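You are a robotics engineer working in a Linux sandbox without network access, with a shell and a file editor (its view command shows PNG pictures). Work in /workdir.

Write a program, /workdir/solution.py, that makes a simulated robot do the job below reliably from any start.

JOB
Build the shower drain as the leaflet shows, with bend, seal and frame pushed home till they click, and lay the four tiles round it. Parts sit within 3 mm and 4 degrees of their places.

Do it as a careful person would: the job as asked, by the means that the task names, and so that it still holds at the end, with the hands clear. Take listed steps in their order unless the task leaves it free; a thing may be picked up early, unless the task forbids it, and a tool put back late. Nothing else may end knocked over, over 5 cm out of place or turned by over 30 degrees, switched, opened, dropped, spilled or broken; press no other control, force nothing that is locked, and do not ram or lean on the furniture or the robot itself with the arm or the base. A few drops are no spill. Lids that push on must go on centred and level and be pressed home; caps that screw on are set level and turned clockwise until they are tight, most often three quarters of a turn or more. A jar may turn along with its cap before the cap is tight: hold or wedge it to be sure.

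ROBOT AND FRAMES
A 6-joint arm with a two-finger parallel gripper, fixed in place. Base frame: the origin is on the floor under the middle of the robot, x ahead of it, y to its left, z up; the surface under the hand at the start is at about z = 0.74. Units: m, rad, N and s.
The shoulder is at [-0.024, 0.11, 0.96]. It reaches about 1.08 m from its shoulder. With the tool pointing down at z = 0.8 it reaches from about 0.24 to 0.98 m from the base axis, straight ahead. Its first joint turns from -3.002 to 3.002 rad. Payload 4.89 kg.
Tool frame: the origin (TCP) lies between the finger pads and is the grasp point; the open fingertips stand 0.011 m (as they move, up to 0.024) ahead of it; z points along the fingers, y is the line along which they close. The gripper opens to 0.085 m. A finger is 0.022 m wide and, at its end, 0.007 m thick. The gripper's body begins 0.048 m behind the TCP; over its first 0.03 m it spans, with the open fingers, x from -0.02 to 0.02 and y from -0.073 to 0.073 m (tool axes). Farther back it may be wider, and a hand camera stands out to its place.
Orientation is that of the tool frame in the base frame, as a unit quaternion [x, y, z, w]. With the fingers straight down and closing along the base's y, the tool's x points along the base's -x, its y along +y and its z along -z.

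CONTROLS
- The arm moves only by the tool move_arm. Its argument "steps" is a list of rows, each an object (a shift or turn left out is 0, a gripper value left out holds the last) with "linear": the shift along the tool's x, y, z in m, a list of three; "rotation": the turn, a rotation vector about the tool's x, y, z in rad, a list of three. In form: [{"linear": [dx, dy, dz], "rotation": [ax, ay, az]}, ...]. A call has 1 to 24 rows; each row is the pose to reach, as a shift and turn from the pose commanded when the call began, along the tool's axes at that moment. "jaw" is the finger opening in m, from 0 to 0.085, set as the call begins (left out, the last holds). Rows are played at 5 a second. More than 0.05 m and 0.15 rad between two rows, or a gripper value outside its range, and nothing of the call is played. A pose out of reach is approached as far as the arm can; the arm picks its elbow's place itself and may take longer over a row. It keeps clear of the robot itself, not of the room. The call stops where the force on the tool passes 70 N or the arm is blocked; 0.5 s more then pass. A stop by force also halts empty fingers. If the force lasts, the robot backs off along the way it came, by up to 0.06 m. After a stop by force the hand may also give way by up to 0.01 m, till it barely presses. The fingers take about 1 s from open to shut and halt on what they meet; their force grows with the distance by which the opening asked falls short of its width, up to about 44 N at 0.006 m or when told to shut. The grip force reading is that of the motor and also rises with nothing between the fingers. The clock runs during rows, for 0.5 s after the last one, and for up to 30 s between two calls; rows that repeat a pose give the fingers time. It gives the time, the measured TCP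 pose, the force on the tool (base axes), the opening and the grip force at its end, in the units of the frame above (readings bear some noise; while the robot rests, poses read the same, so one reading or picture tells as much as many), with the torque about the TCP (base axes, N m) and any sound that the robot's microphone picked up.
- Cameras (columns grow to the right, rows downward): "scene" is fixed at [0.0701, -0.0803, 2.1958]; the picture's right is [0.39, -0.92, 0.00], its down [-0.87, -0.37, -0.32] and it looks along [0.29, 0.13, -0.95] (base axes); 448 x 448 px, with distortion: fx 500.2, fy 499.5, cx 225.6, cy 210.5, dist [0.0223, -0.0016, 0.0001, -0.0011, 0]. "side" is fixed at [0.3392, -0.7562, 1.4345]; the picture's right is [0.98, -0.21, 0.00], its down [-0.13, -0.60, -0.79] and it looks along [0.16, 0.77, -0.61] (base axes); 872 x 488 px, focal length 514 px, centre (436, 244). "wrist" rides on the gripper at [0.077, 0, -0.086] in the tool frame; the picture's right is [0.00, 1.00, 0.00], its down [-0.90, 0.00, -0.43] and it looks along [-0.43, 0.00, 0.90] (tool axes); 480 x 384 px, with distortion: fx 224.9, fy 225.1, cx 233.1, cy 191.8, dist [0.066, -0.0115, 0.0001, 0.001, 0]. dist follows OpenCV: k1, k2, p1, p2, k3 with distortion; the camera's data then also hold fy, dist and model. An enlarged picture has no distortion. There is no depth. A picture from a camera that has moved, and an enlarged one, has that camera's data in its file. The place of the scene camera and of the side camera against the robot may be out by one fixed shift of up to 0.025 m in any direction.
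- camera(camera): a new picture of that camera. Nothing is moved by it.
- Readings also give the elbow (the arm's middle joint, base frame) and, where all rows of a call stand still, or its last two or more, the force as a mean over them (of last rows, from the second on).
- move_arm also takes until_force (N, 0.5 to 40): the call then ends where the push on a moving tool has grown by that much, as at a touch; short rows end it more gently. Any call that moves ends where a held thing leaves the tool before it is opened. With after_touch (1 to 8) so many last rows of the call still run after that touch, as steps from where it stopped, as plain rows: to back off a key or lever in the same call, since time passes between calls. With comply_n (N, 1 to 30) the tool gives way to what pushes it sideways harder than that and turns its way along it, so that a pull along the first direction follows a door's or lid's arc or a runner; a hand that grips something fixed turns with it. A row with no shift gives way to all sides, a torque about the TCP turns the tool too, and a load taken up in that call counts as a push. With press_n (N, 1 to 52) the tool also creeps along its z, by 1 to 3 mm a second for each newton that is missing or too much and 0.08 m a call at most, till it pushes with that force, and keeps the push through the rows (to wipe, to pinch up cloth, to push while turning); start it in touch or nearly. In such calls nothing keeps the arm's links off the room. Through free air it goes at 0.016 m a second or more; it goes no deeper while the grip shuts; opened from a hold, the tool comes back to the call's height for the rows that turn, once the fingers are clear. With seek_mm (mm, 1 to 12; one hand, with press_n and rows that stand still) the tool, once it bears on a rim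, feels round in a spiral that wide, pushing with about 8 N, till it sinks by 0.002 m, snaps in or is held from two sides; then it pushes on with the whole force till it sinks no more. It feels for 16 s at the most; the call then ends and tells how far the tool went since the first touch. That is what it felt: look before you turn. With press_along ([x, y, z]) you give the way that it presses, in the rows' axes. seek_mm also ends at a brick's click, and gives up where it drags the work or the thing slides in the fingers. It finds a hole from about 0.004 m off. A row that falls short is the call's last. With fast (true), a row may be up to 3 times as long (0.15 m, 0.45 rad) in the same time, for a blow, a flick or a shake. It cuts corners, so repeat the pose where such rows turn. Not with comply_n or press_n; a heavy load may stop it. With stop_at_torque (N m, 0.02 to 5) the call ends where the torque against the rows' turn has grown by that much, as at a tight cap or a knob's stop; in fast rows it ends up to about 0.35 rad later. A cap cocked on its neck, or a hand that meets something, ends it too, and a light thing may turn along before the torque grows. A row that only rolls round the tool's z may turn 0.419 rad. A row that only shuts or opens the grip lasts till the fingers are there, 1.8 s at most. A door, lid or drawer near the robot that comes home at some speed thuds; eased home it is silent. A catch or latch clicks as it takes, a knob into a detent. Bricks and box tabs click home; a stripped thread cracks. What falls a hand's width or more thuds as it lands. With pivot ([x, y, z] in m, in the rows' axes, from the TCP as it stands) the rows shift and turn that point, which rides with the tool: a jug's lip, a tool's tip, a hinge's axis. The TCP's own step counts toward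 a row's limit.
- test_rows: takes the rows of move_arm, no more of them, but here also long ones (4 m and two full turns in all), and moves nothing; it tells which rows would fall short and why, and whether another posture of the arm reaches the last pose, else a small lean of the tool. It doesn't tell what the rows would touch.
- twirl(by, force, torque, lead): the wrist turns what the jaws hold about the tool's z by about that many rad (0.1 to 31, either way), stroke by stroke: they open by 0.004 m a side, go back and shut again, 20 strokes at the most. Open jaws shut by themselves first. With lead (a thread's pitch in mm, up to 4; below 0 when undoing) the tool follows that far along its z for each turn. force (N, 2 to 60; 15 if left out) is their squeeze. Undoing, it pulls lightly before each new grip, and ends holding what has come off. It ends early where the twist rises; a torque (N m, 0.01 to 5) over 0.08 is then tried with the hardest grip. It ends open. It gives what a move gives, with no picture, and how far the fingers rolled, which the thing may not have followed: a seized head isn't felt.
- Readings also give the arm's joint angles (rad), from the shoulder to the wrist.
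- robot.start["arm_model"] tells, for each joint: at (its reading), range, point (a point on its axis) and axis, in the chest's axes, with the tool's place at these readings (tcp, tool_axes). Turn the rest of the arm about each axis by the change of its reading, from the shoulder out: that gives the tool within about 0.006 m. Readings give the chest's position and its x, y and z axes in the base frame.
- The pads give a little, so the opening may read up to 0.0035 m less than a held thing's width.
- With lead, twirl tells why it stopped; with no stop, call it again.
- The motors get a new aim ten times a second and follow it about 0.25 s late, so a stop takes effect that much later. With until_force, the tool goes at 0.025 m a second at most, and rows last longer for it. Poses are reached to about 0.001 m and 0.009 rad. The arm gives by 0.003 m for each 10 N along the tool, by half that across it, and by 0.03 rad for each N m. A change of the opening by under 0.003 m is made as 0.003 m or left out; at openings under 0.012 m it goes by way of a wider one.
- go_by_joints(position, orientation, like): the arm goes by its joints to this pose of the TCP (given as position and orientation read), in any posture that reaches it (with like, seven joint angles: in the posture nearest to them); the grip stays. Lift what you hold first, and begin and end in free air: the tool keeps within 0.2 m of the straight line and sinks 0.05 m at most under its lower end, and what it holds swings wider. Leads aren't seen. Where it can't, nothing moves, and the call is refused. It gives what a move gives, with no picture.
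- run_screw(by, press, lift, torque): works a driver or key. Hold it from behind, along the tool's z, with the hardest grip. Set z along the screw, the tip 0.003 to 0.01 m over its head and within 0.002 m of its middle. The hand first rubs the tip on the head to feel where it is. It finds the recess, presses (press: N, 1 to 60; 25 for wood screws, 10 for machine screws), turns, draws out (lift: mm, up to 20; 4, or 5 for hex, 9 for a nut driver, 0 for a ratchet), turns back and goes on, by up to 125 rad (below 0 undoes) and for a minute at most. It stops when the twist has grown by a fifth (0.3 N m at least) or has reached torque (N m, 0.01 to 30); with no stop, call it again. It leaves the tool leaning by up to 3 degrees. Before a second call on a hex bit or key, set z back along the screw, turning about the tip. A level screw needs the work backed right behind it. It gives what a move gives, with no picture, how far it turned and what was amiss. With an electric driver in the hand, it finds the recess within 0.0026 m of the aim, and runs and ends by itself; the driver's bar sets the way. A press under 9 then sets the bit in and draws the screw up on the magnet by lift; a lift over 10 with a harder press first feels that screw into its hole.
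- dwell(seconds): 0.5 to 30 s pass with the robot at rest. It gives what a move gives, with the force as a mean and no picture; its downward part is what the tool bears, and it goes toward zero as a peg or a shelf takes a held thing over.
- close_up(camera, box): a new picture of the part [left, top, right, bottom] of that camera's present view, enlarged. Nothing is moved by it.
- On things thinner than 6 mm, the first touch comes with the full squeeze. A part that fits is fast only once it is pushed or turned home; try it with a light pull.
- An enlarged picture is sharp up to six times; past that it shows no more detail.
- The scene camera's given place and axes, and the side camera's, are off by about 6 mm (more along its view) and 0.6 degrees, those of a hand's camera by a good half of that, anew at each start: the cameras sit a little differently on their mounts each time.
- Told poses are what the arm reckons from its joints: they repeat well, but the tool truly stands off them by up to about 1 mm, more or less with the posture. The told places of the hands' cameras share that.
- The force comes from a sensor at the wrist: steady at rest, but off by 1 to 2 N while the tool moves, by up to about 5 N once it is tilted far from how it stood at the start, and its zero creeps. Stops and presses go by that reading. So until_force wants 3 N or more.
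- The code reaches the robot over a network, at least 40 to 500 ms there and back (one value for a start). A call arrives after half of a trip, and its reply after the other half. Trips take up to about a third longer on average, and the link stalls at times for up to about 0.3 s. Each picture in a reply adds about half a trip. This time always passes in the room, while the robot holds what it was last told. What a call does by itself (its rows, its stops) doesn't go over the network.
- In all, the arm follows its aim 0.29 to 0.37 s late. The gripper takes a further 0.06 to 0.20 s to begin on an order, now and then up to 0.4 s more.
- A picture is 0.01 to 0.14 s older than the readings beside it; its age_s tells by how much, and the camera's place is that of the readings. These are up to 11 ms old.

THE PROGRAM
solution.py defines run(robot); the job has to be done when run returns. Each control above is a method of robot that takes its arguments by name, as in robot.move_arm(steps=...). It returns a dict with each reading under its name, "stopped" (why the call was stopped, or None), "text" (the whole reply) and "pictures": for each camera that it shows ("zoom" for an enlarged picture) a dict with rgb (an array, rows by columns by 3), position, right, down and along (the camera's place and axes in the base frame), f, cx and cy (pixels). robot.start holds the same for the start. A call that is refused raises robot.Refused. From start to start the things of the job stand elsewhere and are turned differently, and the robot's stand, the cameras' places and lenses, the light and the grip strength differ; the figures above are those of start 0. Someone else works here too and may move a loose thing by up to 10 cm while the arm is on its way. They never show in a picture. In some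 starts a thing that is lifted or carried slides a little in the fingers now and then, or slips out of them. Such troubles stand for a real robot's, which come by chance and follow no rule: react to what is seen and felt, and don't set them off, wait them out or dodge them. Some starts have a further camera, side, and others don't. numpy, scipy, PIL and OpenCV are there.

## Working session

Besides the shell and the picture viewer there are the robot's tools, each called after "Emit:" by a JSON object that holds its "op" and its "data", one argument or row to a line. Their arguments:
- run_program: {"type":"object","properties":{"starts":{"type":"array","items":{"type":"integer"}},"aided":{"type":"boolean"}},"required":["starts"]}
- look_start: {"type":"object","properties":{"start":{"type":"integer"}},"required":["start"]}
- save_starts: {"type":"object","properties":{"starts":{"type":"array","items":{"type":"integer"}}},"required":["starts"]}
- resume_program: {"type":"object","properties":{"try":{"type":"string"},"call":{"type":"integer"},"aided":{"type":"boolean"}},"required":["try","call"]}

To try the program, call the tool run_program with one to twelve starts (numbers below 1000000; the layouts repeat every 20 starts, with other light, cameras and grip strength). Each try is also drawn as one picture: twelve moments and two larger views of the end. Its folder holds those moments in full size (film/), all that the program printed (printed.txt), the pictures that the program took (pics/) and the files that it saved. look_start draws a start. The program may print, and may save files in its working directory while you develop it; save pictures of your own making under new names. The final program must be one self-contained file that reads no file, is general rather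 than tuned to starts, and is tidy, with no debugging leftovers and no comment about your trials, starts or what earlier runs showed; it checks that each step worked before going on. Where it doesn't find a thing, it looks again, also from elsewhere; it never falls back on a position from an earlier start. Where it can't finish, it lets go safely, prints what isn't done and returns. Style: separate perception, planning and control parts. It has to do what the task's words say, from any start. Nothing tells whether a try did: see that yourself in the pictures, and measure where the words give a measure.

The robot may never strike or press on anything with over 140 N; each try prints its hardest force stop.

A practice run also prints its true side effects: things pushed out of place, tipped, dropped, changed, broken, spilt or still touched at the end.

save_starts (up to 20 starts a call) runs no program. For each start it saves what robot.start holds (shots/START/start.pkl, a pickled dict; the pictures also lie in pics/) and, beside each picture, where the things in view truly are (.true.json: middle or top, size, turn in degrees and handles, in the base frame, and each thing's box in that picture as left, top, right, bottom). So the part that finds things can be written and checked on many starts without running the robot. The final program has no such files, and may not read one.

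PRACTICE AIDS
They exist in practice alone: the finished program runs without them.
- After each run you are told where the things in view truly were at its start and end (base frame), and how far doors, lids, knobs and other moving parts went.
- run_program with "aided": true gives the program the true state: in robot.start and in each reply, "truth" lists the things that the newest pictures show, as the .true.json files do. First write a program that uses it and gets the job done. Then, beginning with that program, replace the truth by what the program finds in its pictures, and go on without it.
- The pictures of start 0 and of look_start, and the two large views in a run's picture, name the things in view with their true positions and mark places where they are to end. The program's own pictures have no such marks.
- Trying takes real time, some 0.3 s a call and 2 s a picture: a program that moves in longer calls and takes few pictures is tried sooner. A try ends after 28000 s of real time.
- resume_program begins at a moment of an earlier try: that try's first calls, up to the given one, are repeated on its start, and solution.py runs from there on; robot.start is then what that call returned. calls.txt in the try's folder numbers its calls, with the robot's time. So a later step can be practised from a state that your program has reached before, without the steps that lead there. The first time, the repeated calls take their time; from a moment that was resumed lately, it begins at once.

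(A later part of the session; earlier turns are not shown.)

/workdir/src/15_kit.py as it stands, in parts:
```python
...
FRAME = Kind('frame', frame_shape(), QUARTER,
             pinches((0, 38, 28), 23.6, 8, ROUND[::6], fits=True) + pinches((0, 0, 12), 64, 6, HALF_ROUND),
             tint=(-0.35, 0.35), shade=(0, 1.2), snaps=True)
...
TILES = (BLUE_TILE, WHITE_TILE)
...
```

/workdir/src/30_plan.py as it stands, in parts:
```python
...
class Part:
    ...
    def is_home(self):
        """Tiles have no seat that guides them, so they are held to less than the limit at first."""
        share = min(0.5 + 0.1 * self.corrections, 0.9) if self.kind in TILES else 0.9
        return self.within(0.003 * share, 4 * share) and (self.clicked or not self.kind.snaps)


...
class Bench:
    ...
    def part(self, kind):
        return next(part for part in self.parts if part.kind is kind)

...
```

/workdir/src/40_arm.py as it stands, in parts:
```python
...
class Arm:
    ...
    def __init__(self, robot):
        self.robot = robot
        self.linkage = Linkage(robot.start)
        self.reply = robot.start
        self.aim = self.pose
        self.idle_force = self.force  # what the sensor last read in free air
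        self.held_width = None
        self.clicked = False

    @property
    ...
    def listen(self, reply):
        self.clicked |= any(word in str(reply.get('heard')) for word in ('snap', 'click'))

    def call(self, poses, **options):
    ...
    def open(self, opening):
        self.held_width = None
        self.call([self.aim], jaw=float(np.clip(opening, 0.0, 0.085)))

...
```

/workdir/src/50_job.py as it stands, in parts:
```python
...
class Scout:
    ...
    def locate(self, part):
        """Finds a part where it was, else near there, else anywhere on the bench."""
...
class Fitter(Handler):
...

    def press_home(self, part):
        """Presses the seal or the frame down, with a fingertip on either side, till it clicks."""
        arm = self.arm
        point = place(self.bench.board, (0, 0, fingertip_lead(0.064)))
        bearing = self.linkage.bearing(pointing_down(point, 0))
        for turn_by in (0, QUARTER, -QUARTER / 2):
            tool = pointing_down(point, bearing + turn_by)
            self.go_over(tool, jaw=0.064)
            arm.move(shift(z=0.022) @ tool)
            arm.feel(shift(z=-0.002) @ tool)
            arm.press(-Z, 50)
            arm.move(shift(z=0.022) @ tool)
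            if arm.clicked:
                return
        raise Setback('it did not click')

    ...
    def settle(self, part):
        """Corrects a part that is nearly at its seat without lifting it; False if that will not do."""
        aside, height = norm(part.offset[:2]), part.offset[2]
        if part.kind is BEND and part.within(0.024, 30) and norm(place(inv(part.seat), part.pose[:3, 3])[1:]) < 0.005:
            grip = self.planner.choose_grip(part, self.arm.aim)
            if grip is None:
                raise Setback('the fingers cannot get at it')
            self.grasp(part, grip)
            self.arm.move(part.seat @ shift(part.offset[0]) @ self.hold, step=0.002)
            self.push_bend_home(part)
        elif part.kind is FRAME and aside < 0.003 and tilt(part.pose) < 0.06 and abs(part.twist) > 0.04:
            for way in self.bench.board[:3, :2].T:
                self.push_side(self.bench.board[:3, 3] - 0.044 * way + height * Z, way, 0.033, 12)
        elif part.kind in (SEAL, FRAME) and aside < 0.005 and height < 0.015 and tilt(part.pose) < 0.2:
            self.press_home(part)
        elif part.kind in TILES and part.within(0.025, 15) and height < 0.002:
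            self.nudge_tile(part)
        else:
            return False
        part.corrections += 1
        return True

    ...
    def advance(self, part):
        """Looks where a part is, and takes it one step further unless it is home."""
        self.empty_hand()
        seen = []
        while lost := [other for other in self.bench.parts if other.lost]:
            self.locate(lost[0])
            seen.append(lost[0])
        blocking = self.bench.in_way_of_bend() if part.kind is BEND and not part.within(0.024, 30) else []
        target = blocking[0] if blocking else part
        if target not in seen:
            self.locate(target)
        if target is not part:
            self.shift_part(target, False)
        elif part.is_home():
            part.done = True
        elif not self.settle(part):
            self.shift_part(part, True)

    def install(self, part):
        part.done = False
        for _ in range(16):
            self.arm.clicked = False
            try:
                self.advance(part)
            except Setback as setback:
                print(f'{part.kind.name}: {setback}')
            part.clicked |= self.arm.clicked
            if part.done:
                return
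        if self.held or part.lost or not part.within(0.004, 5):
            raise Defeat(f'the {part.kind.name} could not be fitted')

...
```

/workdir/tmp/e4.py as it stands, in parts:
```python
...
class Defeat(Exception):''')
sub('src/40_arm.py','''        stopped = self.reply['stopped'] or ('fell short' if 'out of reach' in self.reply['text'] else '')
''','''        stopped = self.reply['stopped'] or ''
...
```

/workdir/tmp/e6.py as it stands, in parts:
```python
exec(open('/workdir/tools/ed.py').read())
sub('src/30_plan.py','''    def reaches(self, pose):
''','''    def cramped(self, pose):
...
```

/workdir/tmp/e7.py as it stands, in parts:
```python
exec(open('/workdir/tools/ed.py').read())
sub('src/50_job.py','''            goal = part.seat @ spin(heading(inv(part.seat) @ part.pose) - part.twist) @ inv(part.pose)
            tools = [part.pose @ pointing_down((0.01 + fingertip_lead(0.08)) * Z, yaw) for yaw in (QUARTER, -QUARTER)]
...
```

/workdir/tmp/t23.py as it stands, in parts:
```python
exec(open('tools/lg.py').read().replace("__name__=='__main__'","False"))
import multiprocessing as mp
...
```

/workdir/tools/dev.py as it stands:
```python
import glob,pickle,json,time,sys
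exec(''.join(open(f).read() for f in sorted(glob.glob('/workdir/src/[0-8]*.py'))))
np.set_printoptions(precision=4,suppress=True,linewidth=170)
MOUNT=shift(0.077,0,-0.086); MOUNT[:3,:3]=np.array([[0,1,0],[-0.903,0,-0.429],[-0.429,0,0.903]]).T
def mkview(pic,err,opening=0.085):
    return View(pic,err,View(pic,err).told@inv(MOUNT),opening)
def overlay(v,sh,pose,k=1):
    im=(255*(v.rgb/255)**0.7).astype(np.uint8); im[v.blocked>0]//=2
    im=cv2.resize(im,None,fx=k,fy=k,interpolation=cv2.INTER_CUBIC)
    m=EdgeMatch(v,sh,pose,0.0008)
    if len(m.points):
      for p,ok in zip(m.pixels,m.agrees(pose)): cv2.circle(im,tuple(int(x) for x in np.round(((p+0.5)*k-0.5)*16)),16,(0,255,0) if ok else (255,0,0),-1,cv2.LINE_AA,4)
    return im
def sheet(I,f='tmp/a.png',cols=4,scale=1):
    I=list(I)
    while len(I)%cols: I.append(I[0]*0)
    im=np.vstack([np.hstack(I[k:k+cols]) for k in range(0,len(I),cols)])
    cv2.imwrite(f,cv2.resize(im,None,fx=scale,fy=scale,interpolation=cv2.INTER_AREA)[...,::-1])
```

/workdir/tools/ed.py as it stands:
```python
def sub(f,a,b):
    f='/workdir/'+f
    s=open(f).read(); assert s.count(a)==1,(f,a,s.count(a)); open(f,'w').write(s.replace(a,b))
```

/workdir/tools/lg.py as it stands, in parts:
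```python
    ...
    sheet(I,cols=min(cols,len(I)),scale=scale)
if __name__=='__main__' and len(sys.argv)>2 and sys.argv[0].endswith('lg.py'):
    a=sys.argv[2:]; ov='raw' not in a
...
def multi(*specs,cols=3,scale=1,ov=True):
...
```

```bash
cd /workdir; cut -c1-150 runs/023_start6/log.txt; grep -h -A1 "push_bend_home.*snap" runs/02[02]*/log.txt runs/015*/log.txt | cut -c1-120 | grep -v '^--' | head -40; grep -ho "w[0-9.]*/[0-9]* [a-z, ]* " runs/0[12]*/log.txt | sed 's/^w[^ ]* //; s/row *$//' | sort | uniq -c | sort -rn | head -20; grep -c . /dev/null; grep "pop" runs/0[12]*/log.txt | cut -c1-150
```

```text
 414.6   #5 feel [0.7292, 0.0393, 0.8384] F[-0.5, 1.9, -1.0] w80.3/1  row 12: touch
 428.5   #11 feel [0.6671, -0.0243, 0.8387] F[-3.0, -0.6, -1.4] w80.3/0  row 11: touch
 435.4 #17 p9 measure frame 0.76 OFF [-0.  -0.2 -0.3] tw-2.5 t0.1 [0.77, 0.77, 0.77] [([0.73, -0.023, 0.812], 177.0, 0)]
 453.2   #21 feel [0.7293, 0.0387, 0.8391] F[0.7, 20.7, 0.1] w80.1/0  
 455.7   #23 go_over [0.7298, 0.035, 0.8875] F[-0.8, 0.2, -0.8] w80.3/0 pop 
 467.2   #27 feel [0.6698, -0.0241, 0.8391] F[-15.8, -1.7, 3.8] w80.3/1  
 474.3 #33 p11 measure frame 0.74 OFF [-0.2 -0.4  0.8] tw0.1 t0.0 [0.74, 0.74, 0.74] [([0.73, -0.023, 0.813], 180.0, 0)]
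Not done: frame, trap cup, dip tube, sieve, grate, blue tile, blue tile, white tile, white tile
real 56 s cpu 12 s
 363.6   #145 push_bend_home [0.7306, -0.1599, 0.7849] F[-0.6, -42.1, -3.6] w49.7/42 snap 
 374.4 #153 p39 measure bend 0.88 OFF [-0.2 -0.4  0. ] tw-0.1 t0.5 [0.88, 0.28] [([0.747, -0.199, 0.776], 175.0, 90)]
 438.8   #162 push_bend_home [0.7801, -0.1067, 0.785] F[-0.1, -44.7, -2.6] w49.5/51 snap 
 449.4 #170 p40 measure bend 0.89 OFF [-0.7  0.1  0.1] tw-0.2 t0.8 [0.89, 0.29] [([0.797, -0.149, 0.776], -81.0, 90)]
 147.5   #59 push_bend_home [0.7296, -0.1092, 0.7848] F[3.5, -49.9, -1.8] w49.7/52 snap 
 157.9 #67 p25 measure bend 0.84 OFF [-0.7  0.3 -0.2] tw-0.1 t0.5 [0.85, 0.85, 0.85] [([0.747, -0.149, 0.776], 179.0, 90
 179.1   #82 push_bend_home [0.6802, -0.1598, 0.7844] F[0.1, -39.1, -2.4] w49.5/42 snap 
 189.2 #90 p27 measure bend 0.84 OFF [-0.2  0.4 -0.2] tw0.0 t0.6 [0.84, 0.84, 0.84] [([0.698, -0.199, 0.776], 171.0, 90)
 192.7   #87 push_bend_home [0.7801, -0.1593, 0.7838] F[1.6, -47.3, -5.3] w49.6/49 snap 
 202.2 #95 p27 measure bend 0.83 OFF [-0.4 -0.1  0. ] tw-0.1 t0.5 [0.83, 0.83, 0.83] [([0.798, -0.199, 0.776], 3.0, 90)]
 137.6   #59 push_bend_home [0.6298, -0.1595, 0.7858] F[2.1, -41.6, -5.3] w49.6/45 snap 
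 147.0 #67 p25 measure bend 0.76 OFF [-0.4  0.9 -0.2] tw0.0 t1.1 [0.76, 0.76, 0.76] [([0.647, -0.199, 0.776], 7.0, 90)]
 174.3   #75 push_bend_home [0.73, -0.1597, 0.7847] F[0.9, -46.3, -2.5] w49.7/42 snap 
 184.6 #83 p26 measure bend 0.88 OFF [-0.6 -0.1 -0. ] tw-0.2 t0.6 [0.88, 0.33] [([0.748, -0.199, 0.776], 164.0, 90)]
 200.2   #90 push_bend_home [0.73, -0.0589, 0.7842] F[-1.6, -50.6, -3.0] w49.6/51 snap 
 210.5 #98 p27 measure bend 0.85 OFF [-0.4 -0.1  0.3] tw-0.2 t0.5 [0.85, 0.85, 0.85] [([0.748, -0.099, 0.776], -32.0, 90
 158.6   #72 push_bend_home [0.63, -0.1092, 0.7851] F[-2.4, -41.0, -2.9] w49.7/46 snap 
 167.9 #80 p26 measure bend 0.88 OFF [-0.3  0.3  0.1] tw-0.0 t0.7 [0.88, 0.24] [([0.648, -0.149, 0.776], 32.0, 90)]
 205.7   #88 push_bend_home [0.7301, -0.1598, 0.7846] F[-1.8, -50.2, -3.2] w49.5/49 snap 
 216.7 #96 p27 measure bend 0.84 OFF [-0.4 -0.4 -0.1] tw0.0 t0.5 [0.85, 0.85, 0.85] [([0.747, -0.199, 0.776], -172.0, 90
 170.3   #86 push_bend_home [0.6298, -0.1125, 0.7837] F[0.3, -49.6, -5.3] w49.6/42 snap 
 179.6 #94 p27 measure bend 0.82 OFF [-0.6  0.5 -0. ] tw-0.2 t1.5 [0.82, 0.37] [([0.647, -0.149, 0.776], 178.0, 90)]
 187.2   #91 push_bend_home [0.6302, -0.109, 0.7845] F[-0.1, -49.5, -2.4] w49.6/46 snap 
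 196.4 #99 p27 measure bend 0.89 OFF [-0.4  0.2 -0.1] tw-0.0 t0.9 [0.89, 0.29] [([0.648, -0.149, 0.776], 3.0, 90)]
 153.7   #75 push_bend_home [0.6307, -0.1599, 0.7848] F[-3.0, -48.5, -3.3] w49.6/53 snap 
 163.3 #83 p26 measure bend 0.89 OFF [-0.3 -0.1  0.3] tw0.1 t0.8 [0.89, 0.37] [([0.648, -0.199, 0.776], 154.0, 90)]
 187.1   #91 push_bend_home [0.5442, -0.5579, 0.7843] F[-33.5, -34.9, -3.2] w49.6/46 snap 
 196.5 #99 p30 measure bend 0.88 OFF [-0.8  0.2 -0.5] tw0.2 t0.3 [0.88, 0.29] [([0.529, -0.599, 0.776], 121.0, 90)]
 163.8   #76 push_bend_home [0.6302, -0.1113, 0.7846] F[0.3, -38.5, -3.4] w49.7/41 snap 
 173.8 #84 p26 measure bend 0.82 OFF [-0.7  0.4 -0.2] tw-0.0 t0.6 [0.82, 0.35] [([0.648, -0.149, 0.776], 89.0, 90)]
 203.9   #88 push_bend_home [0.7302, -0.1595, 0.7843] F[-0.5, -50.5, -5.8] w49.5/50 snap 
 215.2 #96 p27 measure bend 0.83 OFF [ 0.1 -0.3  0.9] tw-0.4 t0.8 [0.83, 0.22] [([0.747, -0.2, 0.776], -170.0, 90)]
 154.9   #74 push_bend_home [0.6796, -0.0093, 0.7836] F[0.5, -44.8, -2.3] w49.6/42 snap 
 163.8 #82 p26 measure bend 0.82 OFF [-0.5  0.1 -0.3] tw-0.1 t0.4 [0.82, 0.32] [([0.697, -0.049, 0.776], 13.0, 90)]
 132.1   #60 push_bend_home [0.6796, -0.2125, 0.784] F[6.1, -45.4, -2.8] w49.7/43 snap 
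 141.2 #68 p25 measure bend 0.80 OFF [-0.5  0.7  0. ] tw-0.1 t1.0 [0.8, 0.32] [([0.697, -0.249, 0.776], -152.0, 90)]
    805  
     94 snap 
     33 thud 
      3 thud, thud 
      2 pop 
      1 crash 
0
runs/022_start12/log.txt: 602.6   #299 grasp [0.5982, 0.0041, 0.8562] F[0.2, -0.3, 1.6] w0.0/34 pop row 1: the held thing left the tool
runs/023_start6/log.txt: 455.7   #23 go_over [0.7298, 0.035, 0.8875] F[-0.8, 0.2, -0.8] w80.3/0 pop 
```

```bash
cd /workdir && python3 - <<'E'
exec(open('tools/ed.py').read())
sub('src/40_arm.py','''        self.clicked |= any(word in str(reply.get('heard')) for word in ('snap', 'click'))
''','''        """Notes whether a push fit was last heard to take or to come loose."""
        for sound in str(reply.get('heard')).split(', '):
            if sound in ('snap', 'click', 'pop'):
                self.clicked, self.popped = sound != 'pop', sound == 'pop'
''')
sub('src/40_arm.py','        self.clicked = False\n','        self.clicked = self.popped = False\n')
sub('src/50_job.py','''    def press_home(self, part):
        """Presses the seal or the frame down, with a fingertip on either side, till it clicks."""''','''    def press_home(self):
        """Presses down what lies on top in the drain, with a fingertip on either side, till it clicks."""''')
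sub('src/50_job.py','self.press_home(part)','self.press_home()')
sub('src/50_job.py','way, 0.033, 12)','way, 0.033, 25 if part.clicked else 12)')
sub('src/50_job.py','''        seen = []
        while lost := [other for other in self.bench.parts if other.lost]:
            self.locate(lost[0])
            seen.append(lost[0])
''','''        seen = []
        while lost := [other for other in self.bench.parts if other.lost]:
            self.locate(lost[0])
            seen.append(lost[0])
''')
sub('src/50_job.py','''        elif part.is_home():
            part.done = True
''','''        elif part.is_home() and self.arm.popped:
            self.arm.popped = False
            self.press_home()
        elif part.is_home():
            part.done = True
''')
sub('src/50_job.py','            part.clicked |= self.arm.clicked\n','            part.clicked = (part.clicked or self.arm.clicked) and not self.arm.popped\n')
sub('src/30_plan.py','''        """Tiles have no seat that guides them, so they are held to less than the limit at first."""
        share = min(0.5 + 0.1 * self.corrections, 0.9) if self.kind in TILES else 0.9
''','''        """Nothing guides the tiles or squares the frame, so they are held to less than the limit at first."""
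        at_first = 0.5 if self.kind in TILES else 0.7 if self.kind is FRAME else 0.9
        share = min(at_first + 0.1 * self.corrections, 0.9)
''')
E
cat tmp/x4.py; bash build.sh
```

```text
_lay = Fitter.lay_tile
def _lay2(self, part):
    rng = np.random.default_rng(int(abs(self.arm.aim[0,3])*1e7)); seat = part.seat
    part.seat = seat @ shift(rng.uniform(-0.0035, 0.0025), rng.choice([0,-0.002]))
    try: _lay(self, part)
    finally: part.seat = seat
Fitter.lay_tile = _lay2
```

Emit:
{"op": "run_program", "data": {
  "starts": [120,121,122,123,124,125,127,128,129,130],
  "aided": true
}}

```text
start 120: the program ran to its end; ended at 760 s after 377 calls; force stops 0; side effects: none; picture: runs/024_start120/film.png
truly, at the start (base frame, m): trap cup middle [0.65, -0.293, 0.772], turned 42.0 degrees; dip tube middle [0.636, -0.391, 0.761], turned 81.0 degrees; hair sieve middle [0.568, -0.15, 0.746], turned -88.0 degrees; drain grate middle [0.418, -0.327, 0.76], turned -82.0 degrees; blue floor tile middle [0.321, 0.36, 0.745], turned -32.0 degrees; white floor tile middle [0.57, 0.236, 0.745], turned 25.0 degrees; blue floor tile middle [0.412, 0.056, 0.745], turned 104.0 degrees; white floor tile middle [0.637, 0.339, 0.745], turned 3.0 degrees; waste bend middle [0.536, 0.534, 0.765], turned 48.0 degrees; lip seal middle [0.659, -0.164, 0.746], turned -95.0 degrees; drain frame middle [0.363, -0.164, 0.76], turned -58.0 degrees
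truly, at the end (base frame, m): trap cup middle [0.63, 0.027, 0.793], turned 76.0 degrees; dip tube middle [0.629, 0.027, 0.792], turned 113.0 degrees; hair sieve middle [0.63, 0.027, 0.819], turned -73.0 degrees; drain grate middle [0.631, 0.026, 0.83], turned -91.0 degrees; blue floor tile middle [0.708, -0.001, 0.827], turned -91.0 degrees; white floor tile middle [0.604, -0.052, 0.827], turned 0.0 degrees; blue floor tile middle [0.551, 0.053, 0.827], turned 90.0 degrees; white floor tile middle [0.657, 0.105, 0.827], turned 0.0 degrees; waste bend middle [0.647, -0.149, 0.776], turned 136.0 degrees; lip seal middle [0.63, 0.027, 0.816], turned -82.0 degrees; drain frame middle [0.63, 0.027, 0.812], turned -1.0 degrees; shower drain leaflet middle [0.878, -0.045, 0.873], turned -90.0 degrees
The drain is built and the tiles are laid.

start 121: the program ran to its end; ended at 708 s after 367 calls; force stops 0; side effects: none; picture: runs/024_start121/film.png
truly, at the start (base frame, m): trap cup middle [0.705, -0.243, 0.772], turned 29.0 degrees; dip tube middle [0.557, -0.344, 0.761], turned -128.0 degrees; hair sieve middle [0.698, -0.365, 0.746], turned 167.0 degrees; drain grate middle [0.407, -0.404, 0.76], turned -89.0 degrees; blue floor tile middle [0.487, 0.419, 0.745], turned 8.0 degrees; white floor tile middle [0.417, 0.047, 0.745], turned 64.0 degrees; blue floor tile middle [0.451, 0.258, 0.745], turned 68.0 degrees; white floor tile middle [0.632, 0.284, 0.745], turned 93.0 degrees; waste bend middle [0.571, 0.576, 0.765], turned 17.0 degrees; lip seal middle [0.36, -0.108, 0.746], turned 76.0 degrees; drain frame middle [0.548, -0.202, 0.76], turned -106.0 degrees; grate rest middle [0.407, -0.404, 0.749], turned -89.0 degrees
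truly, at the end (base frame, m): trap cup middle [0.63, 0.027, 0.793], turned 48.0 degrees; dip tube middle [0.631, 0.027, 0.792], turned -85.0 degrees; hair sieve middle [0.631, 0.027, 0.819], turned -163.0 degrees; drain grate middle [0.631, 0.027, 0.83], turned -88.0 degrees; blue floor tile middle [0.709, 0.001, 0.827], turned -90.0 degrees; white floor tile middle [0.657, 0.106, 0.827], turned -180.0 degrees; blue floor tile middle [0.551, 0.054, 0.827], turned 90.0 degrees; white floor tile middle [0.604, -0.052, 0.827], turned 0.0 degrees; waste bend middle [0.648, -0.149, 0.776], turned 177.0 degrees; lip seal middle [0.63, 0.027, 0.816], turned 110.0 degrees; drain frame middle [0.63, 0.027, 0.812], turned -88.0 degrees; shower drain leaflet middle [0.888, -0.019, 0.873], turned -91.0 degrees
truly, parts that move: panel lift winch crank turns from 0 (shut) to 4320 (open) degrees: -0 at the start, -0 to -0 on the way, -0 at the end
The drain is built and the tiles are laid.

start 122: the program ran to its end; ended at 678 s after 353 calls; force stops 0; side effects: none; picture: runs/024_start122/film.png
truly, at the start (base frame, m): trap cup middle [0.786, -0.48, 0.772], turned 78.0 degrees; dip tube middle [0.466, -0.215, 0.761], turned 133.0 degrees; hair sieve middle [0.75, -0.269, 0.746], turned -163.0 degrees; drain grate middle [0.504, -0.393, 0.76], turned -70.0 degrees; blue floor tile middle [0.595, 0.444, 0.745], turned -8.0 degrees; white floor tile middle [0.528, 0.246, 0.745], turned 20.0 degrees; blue floor tile middle [0.736, 0.26, 0.745], turned 113.0 degrees; white floor tile middle [0.584, 0.361, 0.745], turned -3.0 degrees; waste bend middle [0.634, 0.541, 0.765], turned 48.0 degrees; lip seal middle [0.5, 0.104, 0.746], turned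 -16.0 degrees; drain frame middle [0.525, -0.044, 0.76], turned 105.0 degrees
truly, at the end (base frame, m): trap cup middle [0.78, 0.027, 0.793], turned 110.0 degrees; dip tube middle [0.78, 0.027, 0.792], turned 164.0 degrees; hair sieve middle [0.78, 0.027, 0.819], turned -133.0 degrees; drain grate middle [0.781, 0.026, 0.83], turned -90.0 degrees; blue floor tile middle [0.858, 0.0, 0.827], turned -90.0 degrees; white floor tile middle [0.807, 0.106, 0.827], turned 0.0 degrees; blue floor tile middle [0.702, 0.055, 0.827], turned 90.0 degrees; white floor tile middle [0.754, -0.051, 0.827], turned 0.0 degrees; waste bend middle [0.797, -0.149, 0.776], turned -126.0 degrees; lip seal middle [0.78, 0.027, 0.816], turned -22.0 degrees; drain frame middle [0.78, 0.027, 0.812], turned 90.0 degrees; shower drain leaflet middle [1.031, 0.031, 0.873], turned -90.0 degrees
truly, parts that move: panel lift winch crank turns from 0 (shut) to 4320 (open) degrees: -0 at the start, -0 to -0 on the way, -0 at the end
The drain is built and the tiles are laid.

start 123: the program ran to its end; ended at 713 s after 359 calls; force stops 0; side effects: none; picture: runs/024_start123/film.png
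truly, at the start (base frame, m): trap cup middle [0.505, -0.748, 0.772], turned -84.0 degrees; dip tube middle [0.522, -0.624, 0.761], turned -32.0 degrees; hair sieve middle [0.473, -0.562, 0.746], turned 129.0 degrees; drain grate middle [0.183, -0.66, 0.76], turned -110.0 degrees; blue floor tile middle [0.896, -0.129, 0.745], turned -53.0 degrees; white floor tile middle [0.623, -0.167, 0.745], turned 139.0 degrees; blue floor tile middle [0.46, -0.26, 0.745], turned -146.0 degrees; white floor tile middle [0.767, -0.299, 0.745], turned -67.0 degrees; waste bend middle [0.931, -0.013, 0.765], turned 0.0 degrees; lip seal middle [0.383, -0.447, 0.746], turned -4.0 degrees; drain frame middle [0.232, -0.392, 0.76], turned 105.0 degrees; grate rest middle [0.183, -0.66, 0.749], turned -110.0 degrees; rose cover middle [0.122, -0.752, 0.745], turned -135.0 degrees
truly, at the end (base frame, m): trap cup middle [0.641, -0.462, 0.792], turned -70.0 degrees; dip tube middle [0.641, -0.462, 0.792], turned -16.0 degrees; hair sieve middle [0.641, -0.462, 0.819], turned 150.0 degrees; drain grate middle [0.641, -0.463, 0.83], turned -134.0 degrees; blue floor tile middle [0.604, -0.388, 0.827], turned -135.0 degrees; white floor tile middle [0.567, -0.498, 0.827], turned 135.0 degrees; blue floor tile middle [0.679, -0.536, 0.827], turned -135.0 degrees; white floor tile middle [0.716, -0.426, 0.827], turned -45.0 degrees; waste bend middle [0.529, -0.599, 0.776], turned 129.0 degrees; lip seal middle [0.641, -0.462, 0.816], turned 12.0 degrees; drain frame middle [0.641, -0.462, 0.812], turned 136.0 degrees; shower drain leaflet middle [0.808, -0.683, 0.873], turned -132.0 degrees
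The drain is built and the tiles are laid.

start 124: the program ran to its end; ended at 694 s after 348 calls; force stops 0; side effects: none; picture: runs/024_start124/film.png
truly, at the start (base frame, m): trap cup middle [0.751, -0.355, 0.772], turned 162.0 degrees; dip tube middle [0.627, -0.449, 0.761], turned -101.0 degrees; hair sieve middle [0.424, 0.049, 0.746], turned -110.0 degrees; drain grate middle [0.396, -0.345, 0.76], turned -96.0 degrees; blue floor tile middle [0.318, 0.34, 0.745], turned -120.0 degrees; white floor tile middle [0.528, 0.291, 0.745], turned 0.0 degrees; blue floor tile middle [0.548, 0.204, 0.745], turned 0.0 degrees; white floor tile middle [0.538, 0.365, 0.745], turned 177.0 degrees; waste bend middle [0.473, 0.572, 0.765], turned 67.0 degrees; lip seal middle [0.361, -0.114, 0.746], turned 69.0 degrees; drain frame middle [0.598, -0.214, 0.76], turned 28.0 degrees; grate rest middle [0.396, -0.345, 0.749], turned -96.0 degrees
truly, at the end (base frame, m): trap cup middle [0.63, 0.027, 0.793], turned -172.0 degrees; dip tube middle [0.63, 0.028, 0.792], turned -60.0 degrees; hair sieve middle [0.63, 0.027, 0.819], turned -110.0 degrees; drain grate middle [0.631, 0.027, 0.83], turned -91.0 degrees; blue floor tile middle [0.552, 0.054, 0.827], turned -91.0 degrees; white floor tile middle [0.604, -0.051, 0.827], turned 0.0 degrees; blue floor tile middle [0.709, 0.002, 0.827], turned -90.0 degrees; white floor tile middle [0.657, 0.106, 0.827], turned -180.0 degrees; waste bend middle [0.648, -0.149, 0.776], turned 168.0 degrees; lip seal middle [0.63, 0.027, 0.816], turned 93.0 degrees; drain frame middle [0.63, 0.027, 0.812], turned 89.0 degrees; shower drain leaflet middle [0.895, 0.007, 0.873], turned -94.0 degrees
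truly, parts that move: panel lift winch crank turns from 0 (shut) to 4320 (open) degrees: -0 at the start, -0 to -0 on the way, -0 at the end
The drain is built and the tiles are laid.

start 125: the program ran to its end; ended at 642 s after 341 calls; force stops 0; side effects: none; picture: runs/024_start125/film.png
truly, at the start (base frame, m): trap cup middle [0.269, -0.206, 0.772], turned -147.0 degrees; dip tube middle [0.527, -0.363, 0.761], turned -80.0 degrees; hair sieve middle [0.743, -0.181, 0.746], turned -48.0 degrees; drain grate middle [0.401, -0.383, 0.76], turned -95.0 degrees; blue floor tile middle [0.503, 0.499, 0.745], turned -6.0 degrees; white floor tile middle [0.573, 0.249, 0.745], turned -2.0 degrees; blue floor tile middle [0.399, 0.236, 0.745], turned -100.0 degrees; white floor tile middle [0.638, 0.366, 0.745], turned 36.0 degrees; waste bend middle [0.515, 0.641, 0.765], turned 39.0 degrees; lip seal middle [0.394, 0.002, 0.746], turned -31.0 degrees; drain frame middle [0.512, -0.211, 0.76], turned -108.0 degrees; shower drain leaflet middle [0.885, 0.105, 0.873], turned -92.0 degrees
truly, at the end (base frame, m): trap cup middle [0.63, 0.076, 0.792], turned -87.0 degrees; dip tube middle [0.63, 0.077, 0.792], turned -32.0 degrees; hair sieve middle [0.63, 0.077, 0.819], turned -32.0 degrees; drain grate middle [0.631, 0.077, 0.83], turned -89.0 degrees; blue floor tile middle [0.708, 0.05, 0.827], turned -90.0 degrees; white floor tile middle [0.604, -0.002, 0.827], turned 0.0 degrees; blue floor tile middle [0.552, 0.104, 0.827], turned -90.0 degrees; white floor tile middle [0.657, 0.155, 0.827], turned 0.0 degrees; waste bend middle [0.648, -0.099, 0.776], turned 173.0 degrees; lip seal middle [0.63, 0.077, 0.816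], turned -19.0 degrees; drain frame middle [0.63, 0.077, 0.812], turned -89.0 degrees; shower drain leaflet middle [0.885, 0.105, 0.873], turned -92.0 degrees
truly, parts that move: panel lift winch crank turns from 0 (shut) to 4320 (open) degrees: -0 at the start, -0 to -0 on the way, -0 at the end
The drain is built and the tiles are laid.

start 127: the program ran to its end; ended at 721 s after 412 calls; force stops 0; side effects: none; picture: runs/024_start127/film.png
truly, at the start (base frame, m): trap cup middle [0.777, -0.375, 0.772], turned -71.0 degrees; dip tube middle [0.84, -0.106, 0.761], turned -142.0 degrees; hair sieve middle [0.728, -0.205, 0.746], turned 49.0 degrees; drain grate middle [0.577, -0.376, 0.76], turned -114.0 degrees; blue floor tile middle [0.512, 0.598, 0.745], turned -82.0 degrees; white floor tile middle [0.546, 0.175, 0.745], turned -133.0 degrees; blue floor tile middle [0.855, 0.496, 0.745], turned -177.0 degrees; white floor tile middle [0.624, 0.431, 0.745], turned 3.0 degrees; waste bend middle [0.63, 0.599, 0.765], turned 56.0 degrees; lip seal middle [0.577, -0.05, 0.746], turned 171.0 degrees; drain frame middle [0.572, -0.199, 0.76], turned -109.0 degrees; grate rest middle [0.577, -0.376, 0.749], turned -114.0 degrees
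truly, at the end (base frame, m): trap cup middle [0.78, 0.077, 0.793], turned -44.0 degrees; dip tube middle [0.78, 0.077, 0.792], turned -121.0 degrees; hair sieve middle [0.78, 0.076, 0.819], turned 88.0 degrees; drain grate middle [0.781, 0.077, 0.83], turned -90.0 degrees; blue floor tile middle [0.858, 0.05, 0.827], turned -90.0 degrees; white floor tile middle [0.753, -0.001, 0.827], turned 180.0 degrees; blue floor tile middle [0.702, 0.103, 0.827], turned 90.0 degrees; white floor tile middle [0.806, 0.156, 0.827], turned 0.0 degrees; waste bend middle [0.798, -0.099, 0.776], turned 0.0 degrees; lip seal middle [0.78, 0.077, 0.816], turned -169.0 degrees; drain frame middle [0.78, 0.077, 0.812], turned -90.0 degrees; shower drain leaflet middle [1.04, 0.101, 0.873], turned -96.0 degrees
truly, parts that move: panel lift winch crank turns from 0 (shut) to 4320 (open) degrees: -0 at the start, -0 to -0 on the way, -0 at the end
The drain is built and the tiles are laid.

start 128: the program ran to its end; ended at 800 s after 392 calls; force stops 0; side effects: none; picture: runs/024_start128/film.png
truly, at the start (base frame, m): trap cup middle [0.745, -0.078, 0.772], turned -51.0 degrees; dip tube middle [0.652, -0.304, 0.761], turned 171.0 degrees; hair sieve middle [0.476, 0.153, 0.746], turned 48.0 degrees; drain grate middle [0.514, -0.326, 0.76], turned -63.0 degrees; blue floor tile middle [0.578, 0.536, 0.745], turned -4.0 degrees; white floor tile middle [0.635, 0.4, 0.745], turned 5.0 degrees; blue floor tile middle [0.495, 0.305, 0.745], turned -165.0 degrees; white floor tile middle [0.33, 0.432, 0.745], turned -127.0 degrees; waste bend middle [0.584, 0.645, 0.765], turned 83.0 degrees; lip seal middle [0.446, 0.029, 0.746], turned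 -157.0 degrees; drain frame middle [0.411, -0.134, 0.76], turned -107.0 degrees; grate rest middle [0.514, -0.326, 0.749], turned -63.0 degrees
truly, at the end (base frame, m): trap cup middle [0.681, 0.127, 0.792], turned -29.0 degrees; dip tube middle [0.68, 0.127, 0.792], turned -142.0 degrees; hair sieve middle [0.68, 0.127, 0.819], turned 48.0 degrees; drain grate middle [0.681, 0.126, 0.83], turned -90.0 degrees; blue floor tile middle [0.602, 0.153, 0.827], turned -90.0 degrees; white floor tile middle [0.653, 0.047, 0.827], turned 0.0 degrees; blue floor tile middle [0.759, 0.1, 0.827], turned 90.0 degrees; white floor tile middle [0.706, 0.205, 0.827], turned -180.0 degrees; waste bend middle [0.697, -0.049, 0.776], turned 59.0 degrees; lip seal middle [0.68, 0.127, 0.816], turned -158.0 degrees; drain frame middle [0.68, 0.127, 0.812], turned -90.0 degrees; shower drain leaflet middle [0.961, 0.132, 0.873], turned -91.0 degrees
The drain is built and the tiles are laid.

start 129: the program ran to its end; ended at 1269 s after 572 calls; force stops 0; side effects: none; picture: runs/024_start129/film.png
truly, at the start (base frame, m): trap cup middle [0.364, -0.199, 0.772], turned 178.0 degrees; dip tube middle [0.728, -0.482, 0.761], turned -99.0 degrees; hair sieve middle [0.679, -0.38, 0.746], turned -79.0 degrees; drain grate middle [0.527, -0.502, 0.76], turned -61.0 degrees; blue floor tile middle [0.539, 0.339, 0.745], turned 6.0 degrees; white floor tile middle [0.51, 0.117, 0.745], turned -9.0 degrees; blue floor tile middle [0.744, 0.147, 0.745], turned -123.0 degrees; white floor tile middle [0.572, 0.25, 0.745], turned 0.0 degrees; waste bend middle [0.608, 0.473, 0.765], turned 43.0 degrees; lip seal middle [0.459, -0.045, 0.746], turned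 -125.0 degrees; drain frame middle [0.545, -0.342, 0.76], turned 4.0 degrees
truly, at the end (base frame, m): trap cup middle [0.68, -0.073, 0.793], turned -141.0 degrees; dip tube middle [0.68, -0.073, 0.792], turned -167.0 degrees; hair sieve middle [0.68, -0.073, 0.819], turned -49.0 degrees; drain grate middle [0.681, -0.074, 0.83], turned -89.0 degrees; blue floor tile middle [0.758, -0.101, 0.827], turned -90.0 degrees; white floor tile middle [0.707, 0.005, 0.827], turned 0.0 degrees; blue floor tile middle [0.602, -0.046, 0.827], turned -90.0 degrees; white floor tile middle [0.653, -0.152, 0.827], turned 0.0 degrees; waste bend middle [0.698, -0.249, 0.776], turned 10.0 degrees; lip seal middle [0.68, -0.073, 0.816], turned -109.0 degrees; drain frame middle [0.68, -0.073, 0.812], turned 91.0 degrees; shower drain leaflet middle [0.954, -0.106, 0.873], turned -91.0 degrees
The drain is built and the tiles are laid.

start 130: the program ran to its end; ended at 736 s after 372 calls; force stops 0; side effects: none; picture: runs/024_start130/film.png
truly, at the start (base frame, m): trap cup middle [0.416, -0.11, 0.772], turned -115.0 degrees; dip tube middle [0.741, -0.397, 0.761], turned -79.0 degrees; hair sieve middle [0.427, -0.016, 0.746], turned 176.0 degrees; drain grate middle [0.523, -0.485, 0.76], turned -64.0 degrees; blue floor tile middle [0.457, 0.391, 0.745], turned 4.0 degrees; white floor tile middle [0.489, 0.237, 0.745], turned 3.0 degrees; blue floor tile middle [0.491, 0.163, 0.745], turned 0.0 degrees; white floor tile middle [0.523, 0.31, 0.745], turned 2.0 degrees; waste bend middle [0.566, 0.53, 0.765], turned 30.0 degrees; lip seal middle [0.709, -0.245, 0.746], turned 166.0 degrees; drain frame middle [0.456, -0.324, 0.76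], turned -90.0 degrees
truly, at the end (base frame, m): trap cup middle [0.631, -0.023, 0.792], turned -89.0 degrees; dip tube middle [0.63, -0.023, 0.792], turned -50.0 degrees; hair sieve middle [0.629, -0.023, 0.819], turned -169.0 degrees; drain grate middle [0.63, -0.024, 0.83], turned -90.0 degrees; blue floor tile middle [0.551, 0.002, 0.827], turned -90.0 degrees; white floor tile middle [0.605, -0.101, 0.827], turned 0.0 degrees; blue floor tile middle [0.708, -0.05, 0.827], turned -90.0 degrees; white floor tile middle [0.657, 0.055, 0.827], turned 0.0 degrees; waste bend middle [0.647, -0.199, 0.776], turned 171.0 degrees; lip seal middle [0.63, -0.023, 0.816], turned 175.0 degrees; drain frame middle [0.63, -0.023, 0.812], turned 0.0 degrees; shower drain leaflet middle [0.888, -0.027, 0.873], turned -90.0 degrees
truly, parts that move: panel lift winch crank turns from 0 (shut) to 4320 (open) degrees: -0 at the start, -0 to -0 on the way, -0 at the end
The drain is built and the tiles are laid.
```

```bash
cd /workdir; rm -rf src_v2b; cp -r src src_v2b; python3 tools/odd.py 024
```

```text
== 024_start120
#138 p35 check_hold frame moved [ 0.3 -0.3 4.2] [ 2.7 0.4 -0.3] [0.81, 0.65, 0.64]
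#240 travel [0.5006, 0.2018, 0.8888] F[-0.9, 0.4, 0.5] w0.0/15 thud row 6: the held thing left the tool
#248 p59 spot blue tile 0.61 (411.9 57.7 755.2 h-76.6 t15.7) T0 0
#254 p62 spot blue tile 0.85 (421.6 272.4 746.4 h131.6 t0.0) T0 0
#258 p64 measure blue tile 0.82 (421.7 272.3 746.6 h131.7 t0.0) T0 0
#286 grasp [0.412, 0.0555, 0.7641] F[-6.6, 1.3, 13.9] w49.9/47
real 1007 s cpu 195 s
== 024_start121
#265 p59 drag [-1.2 1.2]
real 909 s cpu 121 s
== 024_start122
#116 p35 measure frame 0.77 OFF [-0.4 0.2 1.1] tw-2.3 t0.4 T0
#315 p71 measure white tile 0.83 OFF [0.5 1.8 8.8] tw-1.1 t3.1 T0 0
#322 drag [0.8053, 0.1046, 0.8555] F[1.1, 1.0, -1.0] w78.8/0 row 1: the held thing left the tool
#323 p71 drag [-0.8 -1.4]
#336 p77 measure grate 0.88 OFF [0.6 0.5 0.9] tw0.2 t2.2 T0
real 846 s cpu 116 s
== 024_start123
#86 p27 check_hold bend moved [ 0.5 -1.4 1. ] [ 0.9 -2.9 0.7] [0.89, 0.56]
#141 p38 check_hold frame moved [-1.2 0.2 2.6] [-2.1 0.2 0.2] [0.57, 0.57, 0.51]
#350 p82 measure blue tile 0.77 OFF [ 1.8 -0.7 0.2] tw0.1 t0.0 T0 0
real 920 s cpu 129 s
== 024_start124
#220 p55 grasp blue tile NOFIT cost 2.43 lean 8 roll -0.16 w50.0
#251 p59 measure blue tile 0.80 OFF [ 1. -1.2 -0.3] tw-0.3 t0.0 T0 0
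#275 p63 measure blue tile 0.72 OFF [ 0.3 0.4 -0.1] tw-0.8 t0.0 T0 0
#299 p67 measure white tile 0.81 OFF [0.7 1.4 3.6] tw0.3 t2.4 T0 0
#335 p77 measure blue tile 0.87 OFF [ 1.4 -0.8 0.2] tw0.1 t0.0 T0 0
real 914 s cpu 122 s
== 024_start125
#107 p33 check_hold frame moved [-0.7 -0.5 0.2] [-2.4 1.3 -1.1] [0.67, 0.58, 0.57]
      touches 5
#186 p49 measure sieve 0.92 OFF [ 0.3 -0.2 -0.2] tw0.0 t2.3 T2
#260 p62 grasp white tile NOFIT cost 3.46 lean 40 roll -0.32 w49.9
#292 p66 measure white tile 0.83 OFF [1.5 1.2 5.5] tw-0.1 t1.0 T0 0
real 848 s cpu 109 s
== 024_start127
#59 p24 spot dip tube 0.91 (836.6 -106.3 762.1 h-0.0 t0.0) T0
#63 p26 measure dip tube 0.98 (836.7 -106.6 762.3 h1.3 t0.0) T0
#69 p26 grasp dip tube raised fits cost 0.15 lean 0 roll -0.72 w66.6
bend: the fingers closed to 0 mm, not 54 mm
#72 p27 look_closely dip tube NONE [0.02]
#76 p29 measure dip tube NONE T0
#82 p32 spot dip tube 0.88 (823.1 -181.4 762.2 h0.4 t0.0) T0
#86 p34 measure dip tube 0.95 (823.1 -181.6 762.1 h0.3 t0.0) T0
#108 p36 check_hold bend moved [-0.1 0.3 -0. ] [0.2 0. 0.2] [0.75, 0.74, 0.67]
#112 p37 check_hold bend moved [-0.1 0.1 -0.2] [ 0. -0.8 0.1] [0.77, 0.7, 0.66]
#131 go_over [0.5417, -0.0521, 0.8884] F[0.1, 0.3, -0.6] w0.0/36 thud row 3: the held thing left the tool
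#139 p43 spot seal 0.96 (560.6 -47.3 747.1 h-5.5 t0.0) T0
#143 p45 measure seal 0.99 (560.8 -47.5 746.9 h-2.8 t0.0) T0
#200 p56 measure frame 0.71 OFF [0. 0.2 0. ] tw-0.1 t0.5 T0
#308 p77 grasp blue tile NOFIT cost 1.35 lean 8 roll -0.38 w50.0
#339 p81 measure blue tile 0.80 OFF [ 0.9 -1. 3.6] tw-1.3 t3.7 T0 0
#403 p97 measure blue tile 0.76 OFF [2. 0.5 0.3] tw-0.3 t0.0 T0 0
real 961 s cpu 152 s
== 024_start128
#51 p21 grasp trap cup raised fits cost 0.04 lean 0 roll 1.35 w22.0
bend: the fingers closed to 0 mm, not 10 mm
#54 p22 look_closely trap cup NONE [0.01]
#58 p24 measure trap cup NONE T0
#64 p27 spot trap cup 0.98 (680.1 -70.5 773.5 h-6.6 t0.0) T0
#68 p29 measure trap cup 0.94 (680.1 -70.6 773.3 h-10.1 t0.0) T0
#143 p42 check_hold frame moved [0. 0. 0.] [-0. -0. 0.] [0.59, 0.54, 0.52]
frame: it does not sit in the fingers as it should
#158 p44 check_hold frame moved [-1.1 -0.8 1.3] [-0.7 0. -0.8] [0.61, 0.54, 0.53]
#167 p46 measure frame 0.81 OFF [ 0.1 -0.2 1.1] tw-3.6 t0.6 T0
#183 p48 measure frame 0.69 OFF [-0. 0.2 1.2] tw0.0 t0.8 T0
#343 p78 measure white tile 0.77 OFF [-0.6 -1.5 0.1] tw0.2 t0.0 T0 0
#387 p92 measure white tile 0.90 OFF [-0.2 -1.7 -0.2] tw0.2 t0.0 T0 0
real 1005 s cpu 145 s
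== 024_start129
#47 p21 grasp bend raised fits cost 0.51 lean 0 roll 0.97 w62.4
bend: the fingers met something on their way down
#51 p22 look_closely bend NONE [0.01]
#55 p24 measure bend NONE T90
#61 p27 spot bend 0.86 (509.2 492.8 765.0 h-101.3 t0.0) T90
#65 p29 measure bend 0.92 (509.2 493.0 764.9 h-101.3 t0.0) T90
#72 travel [0.5493, 0.3024, 0.887] F[-0.2, -0.5, 0.4] w3.6/1 thud row 6: the held thing left the tool
#80 p32 spot bend NONE T90
#86 p35 spot bend NONE T90
#92 p38 spot bend NONE T90
#98 p41 spot bend NONE T90
#104 p44 spot bend NONE T90
#110 p47 spot bend 0.77 (270.5 441.4 764.9 h-7.7 t0.0) T90
#114 p49 measure bend 0.86 (270.7 441.8 765.1 h-7.6 t0.0) T90
#122 p50 check_hold bend moved [-0.9 -0.5 0. ] [-0.2 0. -0.1] [0.76, 0.7, 0.7]
#129 push_bend_home [0.6802, -0.2053, 0.7848] F[0.9, -50.8, -4.2] w49.6/42
#131 push_bend_home [0.6803, -0.2044, 0.7853] F[0.4, -53.9, -8.6] w49.6/43
bend: it did not click
#142 p52 look_closely bend NONE [0.36, 0.2, 0.14]
#146 p54 measure bend NONE T90
#152 p57 spot bend 0.83 (395.4 -355.1 765.0 h-105.4 t0.0) T90
#156 p59 measure bend 0.90 (395.7 -355.2 764.9 h-105.2 t0.0) T90
#161 p59 grasp bend NOFIT cost 9.40 lean 52 roll 0.39 w50.0
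#168 p59 set_aside bend (418.3 -366.5 764.9 h44.9 t0.0) True
#175 p62 spot bend 0.83 (400.3 -364.0 773.3 h45.2 t59.1) T142
#179 p64 measure bend 0.82 (400.3 -364.0 773.1 h45.5 t58.4) T142
#189 p65 check_hold bend moved [-0.9 -0.6 -0.1] [ 0.4 0. -0.3] [0.7, 0.69, 0.6]
#291 travel [0.7069, -0.3309, 0.8966] F[-0.3, -0.2, 0.3] w4.4/1 thud row 4: the held thing left the tool
#299 p88 spot dip tube 0.91 (825.1 -267.8 761.8 h-155.2 t179.7) T180
#303 p90 measure dip tube 0.94 (825.4 -267.7 761.1 h114.2 t179.9) T180
#310 p90 drag [-27.7 16. ]
#317 p93 spot dip tube 0.92 (795.8 -249.8 761.0 h147.8 t179.5) T180
#321 p95 measure dip tube 0.98 (795.9 -249.5 761.2 h-21.8 t179.9) T180
#325 p95 grasp dip tube NOFIT cost 12.20 lean 0 roll -0.01 w33.2
#327 go_over [0.7956, -0.2496, 0.8918] F[-0.3, -0.4, 0.5] w0.0/17 row 2: the held thing left the tool
#335 p98 spot dip tube 0.92 (796.2 -248.4 761.7 h-114.4 t179.4) T180
#339 p100 measure dip tube 0.96 (796.3 -248.7 760.4 h37.3 t179.9) T180
#343 p100 grasp dip tube NOFIT cost 12.83 lean 0 roll 0.02 w32.8
#349 p100 set_aside dip tube (460.0 -240.3 739.9 h-13.4 t0.0) True
#356 p103 spot dip tube 0.91 (459.9 -240.1 761.4 h-65.9 t179.7) T
#360 p105 measure dip tube 0.97 (459.8 -240.2 760.9 h100.2 t179.9) T
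#365 p105 grasp dip tube NOFIT cost 8.21 lean 52 roll 2.50 w34.0
#372 p105 set_aside dip tube (475.5 -249.1 739.9 h30.3 t0.0) True
#379 p108 spot dip tube 0.97 (454.4 -248.0 760.4 h160.2 t73.1) T74
#383 p110 measure dip tube 0.96 (454.1 -248.0 761.5 h161.2 t73.4) T74
#387 p110 grasp dip tube NOFIT cost 1.93 lean 9 roll 0.55 w32.8
#523 p134 measure white tile 0.85 OFF [0.6 1.3 4.3] tw0.0 t3.0 T0 0
real 1939 s cpu 622 s
== 024_start130
#64 p22 grasp bend raised fits cost 0.50 lean 0 roll 0.64 w62.0
bend: the fingers closed to 0 mm, not 50 mm
#76 p24 check_hold bend moved [-1.1 -0.5 4.9] [-0.1 2.7 -0.4] [0.71, 0.65, 0.64]
#80 p25 check_hold bend moved [-0.2 0.1 -0. ] [ 0. 0. -0.2] [0.75, 0.71, 0.69]
      touches 4
      touches 5
#281 p63 measure blue tile 0.89 OFF [ 1.2 -1. -0. ] tw-0.1 t0.0 T0 0
#313 go_over [0.5226, 0.3095, 0.8886] F[0.5, -0.4, 0.0] w32.8/1 thud row 3: the held thing left the tool
#321 p71 spot white tile 0.83 (524.1 315.5 745.4 h-1.3 t0.0) T0 0
#325 p73 measure white tile 0.82 (523.9 315.5 745.4 h-1.3 t0.0) T0 0
real 987 s cpu 148 s
```

```bash
cd /workdir && python3 - <<'E'
exec(open('tools/lg.py').read().replace("__name__=='__main__'","False"))
multi(('024_start128',42,44),('024_start123',38),('024_start125',33),('024_start120',35),('024_start130',24),cols=3,scale=1.3)
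E
grep -h "check_hold frame" runs/02[24]*/log.txt | sed 's/.*moved//' | cut -c1-70
```

```text
 [-0.6  0.1  0. ] [-0.1  0.  -0.3] [0.86] w23.6 [0.7225 0.0281 0.8689]
 [0.  0.4 0. ] [-0.2  0.  -0. ] [0.82, 0.82, 0.59] w23.7 [ 0.6712 -0.0
 [-0.1 -0.4  0. ] [ 0.6 -0.   0.4] [0.82, 0.81, 0.81] w23.7 [ 0.7719 -
 [ 0.9 -0.4 -0. ] [-0.6 -0.   0.7] [0.88] w23.7 [ 0.6195 -0.0226  0.86
 [ 0.2  0.5 -0. ] [ 0.3 -0.  -0.5] [0.86] w23.4 [ 0.7217 -0.0222  0.86
 [-0.8 -0.2  0. ] [-0.4 -0.  -0.6] [0.81, 0.81, 0.64] w23.7 [0.7234 0.
 [-0.  -0.1 -0. ] [-0.7  0.  -0.4] [0.77, 0.77, 0.74] w23.2 [0.621  0.
 [ 0.5 -0.4 -0. ] [-0.1 -0.   0.3] [0.81, 0.79, 0.58] w23.5 [ 0.7206 -
 [ 0.3 -0.3  4.2] [ 2.7  0.4 -0.3] [0.81, 0.65, 0.64] w23.6 [0.6209 0.
 [-0.3 -0.7 -0. ] [-0.1  0.  -0.2] [0.87] w23.6 [0.6225 0.0272 0.8668]
 [-0.2  0.9  0. ] [-0.1  0.  -0.4] [0.86] w23.7 [0.7726 0.0291 0.8696]
 [-1.2  0.2  2.6] [-2.1  0.2  0.2] [0.57, 0.57, 0.51] w23.6 [ 0.6374 -
 [-1.4  0.1 -0. ] [ 0.1 -0.  -0.5] [0.9] w23.6 [0.6241 0.0274 0.8682] 
 [-0.7 -0.5  0.2] [-2.4  1.3 -1.1] [0.67, 0.58, 0.57] w23.7 [0.6238 0.
 [-0.3 -1.   0. ] [-0.6 -0.  -0.3] [0.83, 0.82, 0.59] w23.5 [0.7723 0.
 [0. 0. 0.] [-0. -0.  0.] [0.59, 0.54, 0.52] w23.8 [0.6725 0.126  0.86
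 [-1.1 -0.8  1.3] [-0.7  0.  -0.8] [0.61, 0.54, 0.53] w23.8 [0.674  0.
 [ 0.6 -0.5 -0. ] [ 0.1 -0.   0.3] [0.81, 0.8, 0.57] w23.6 [ 0.6709 -0
 [1.2 0.2 0. ] [ 0.2 -0.   0. ] [0.87] w23.6 [ 0.6211 -0.0235  0.8691]
```

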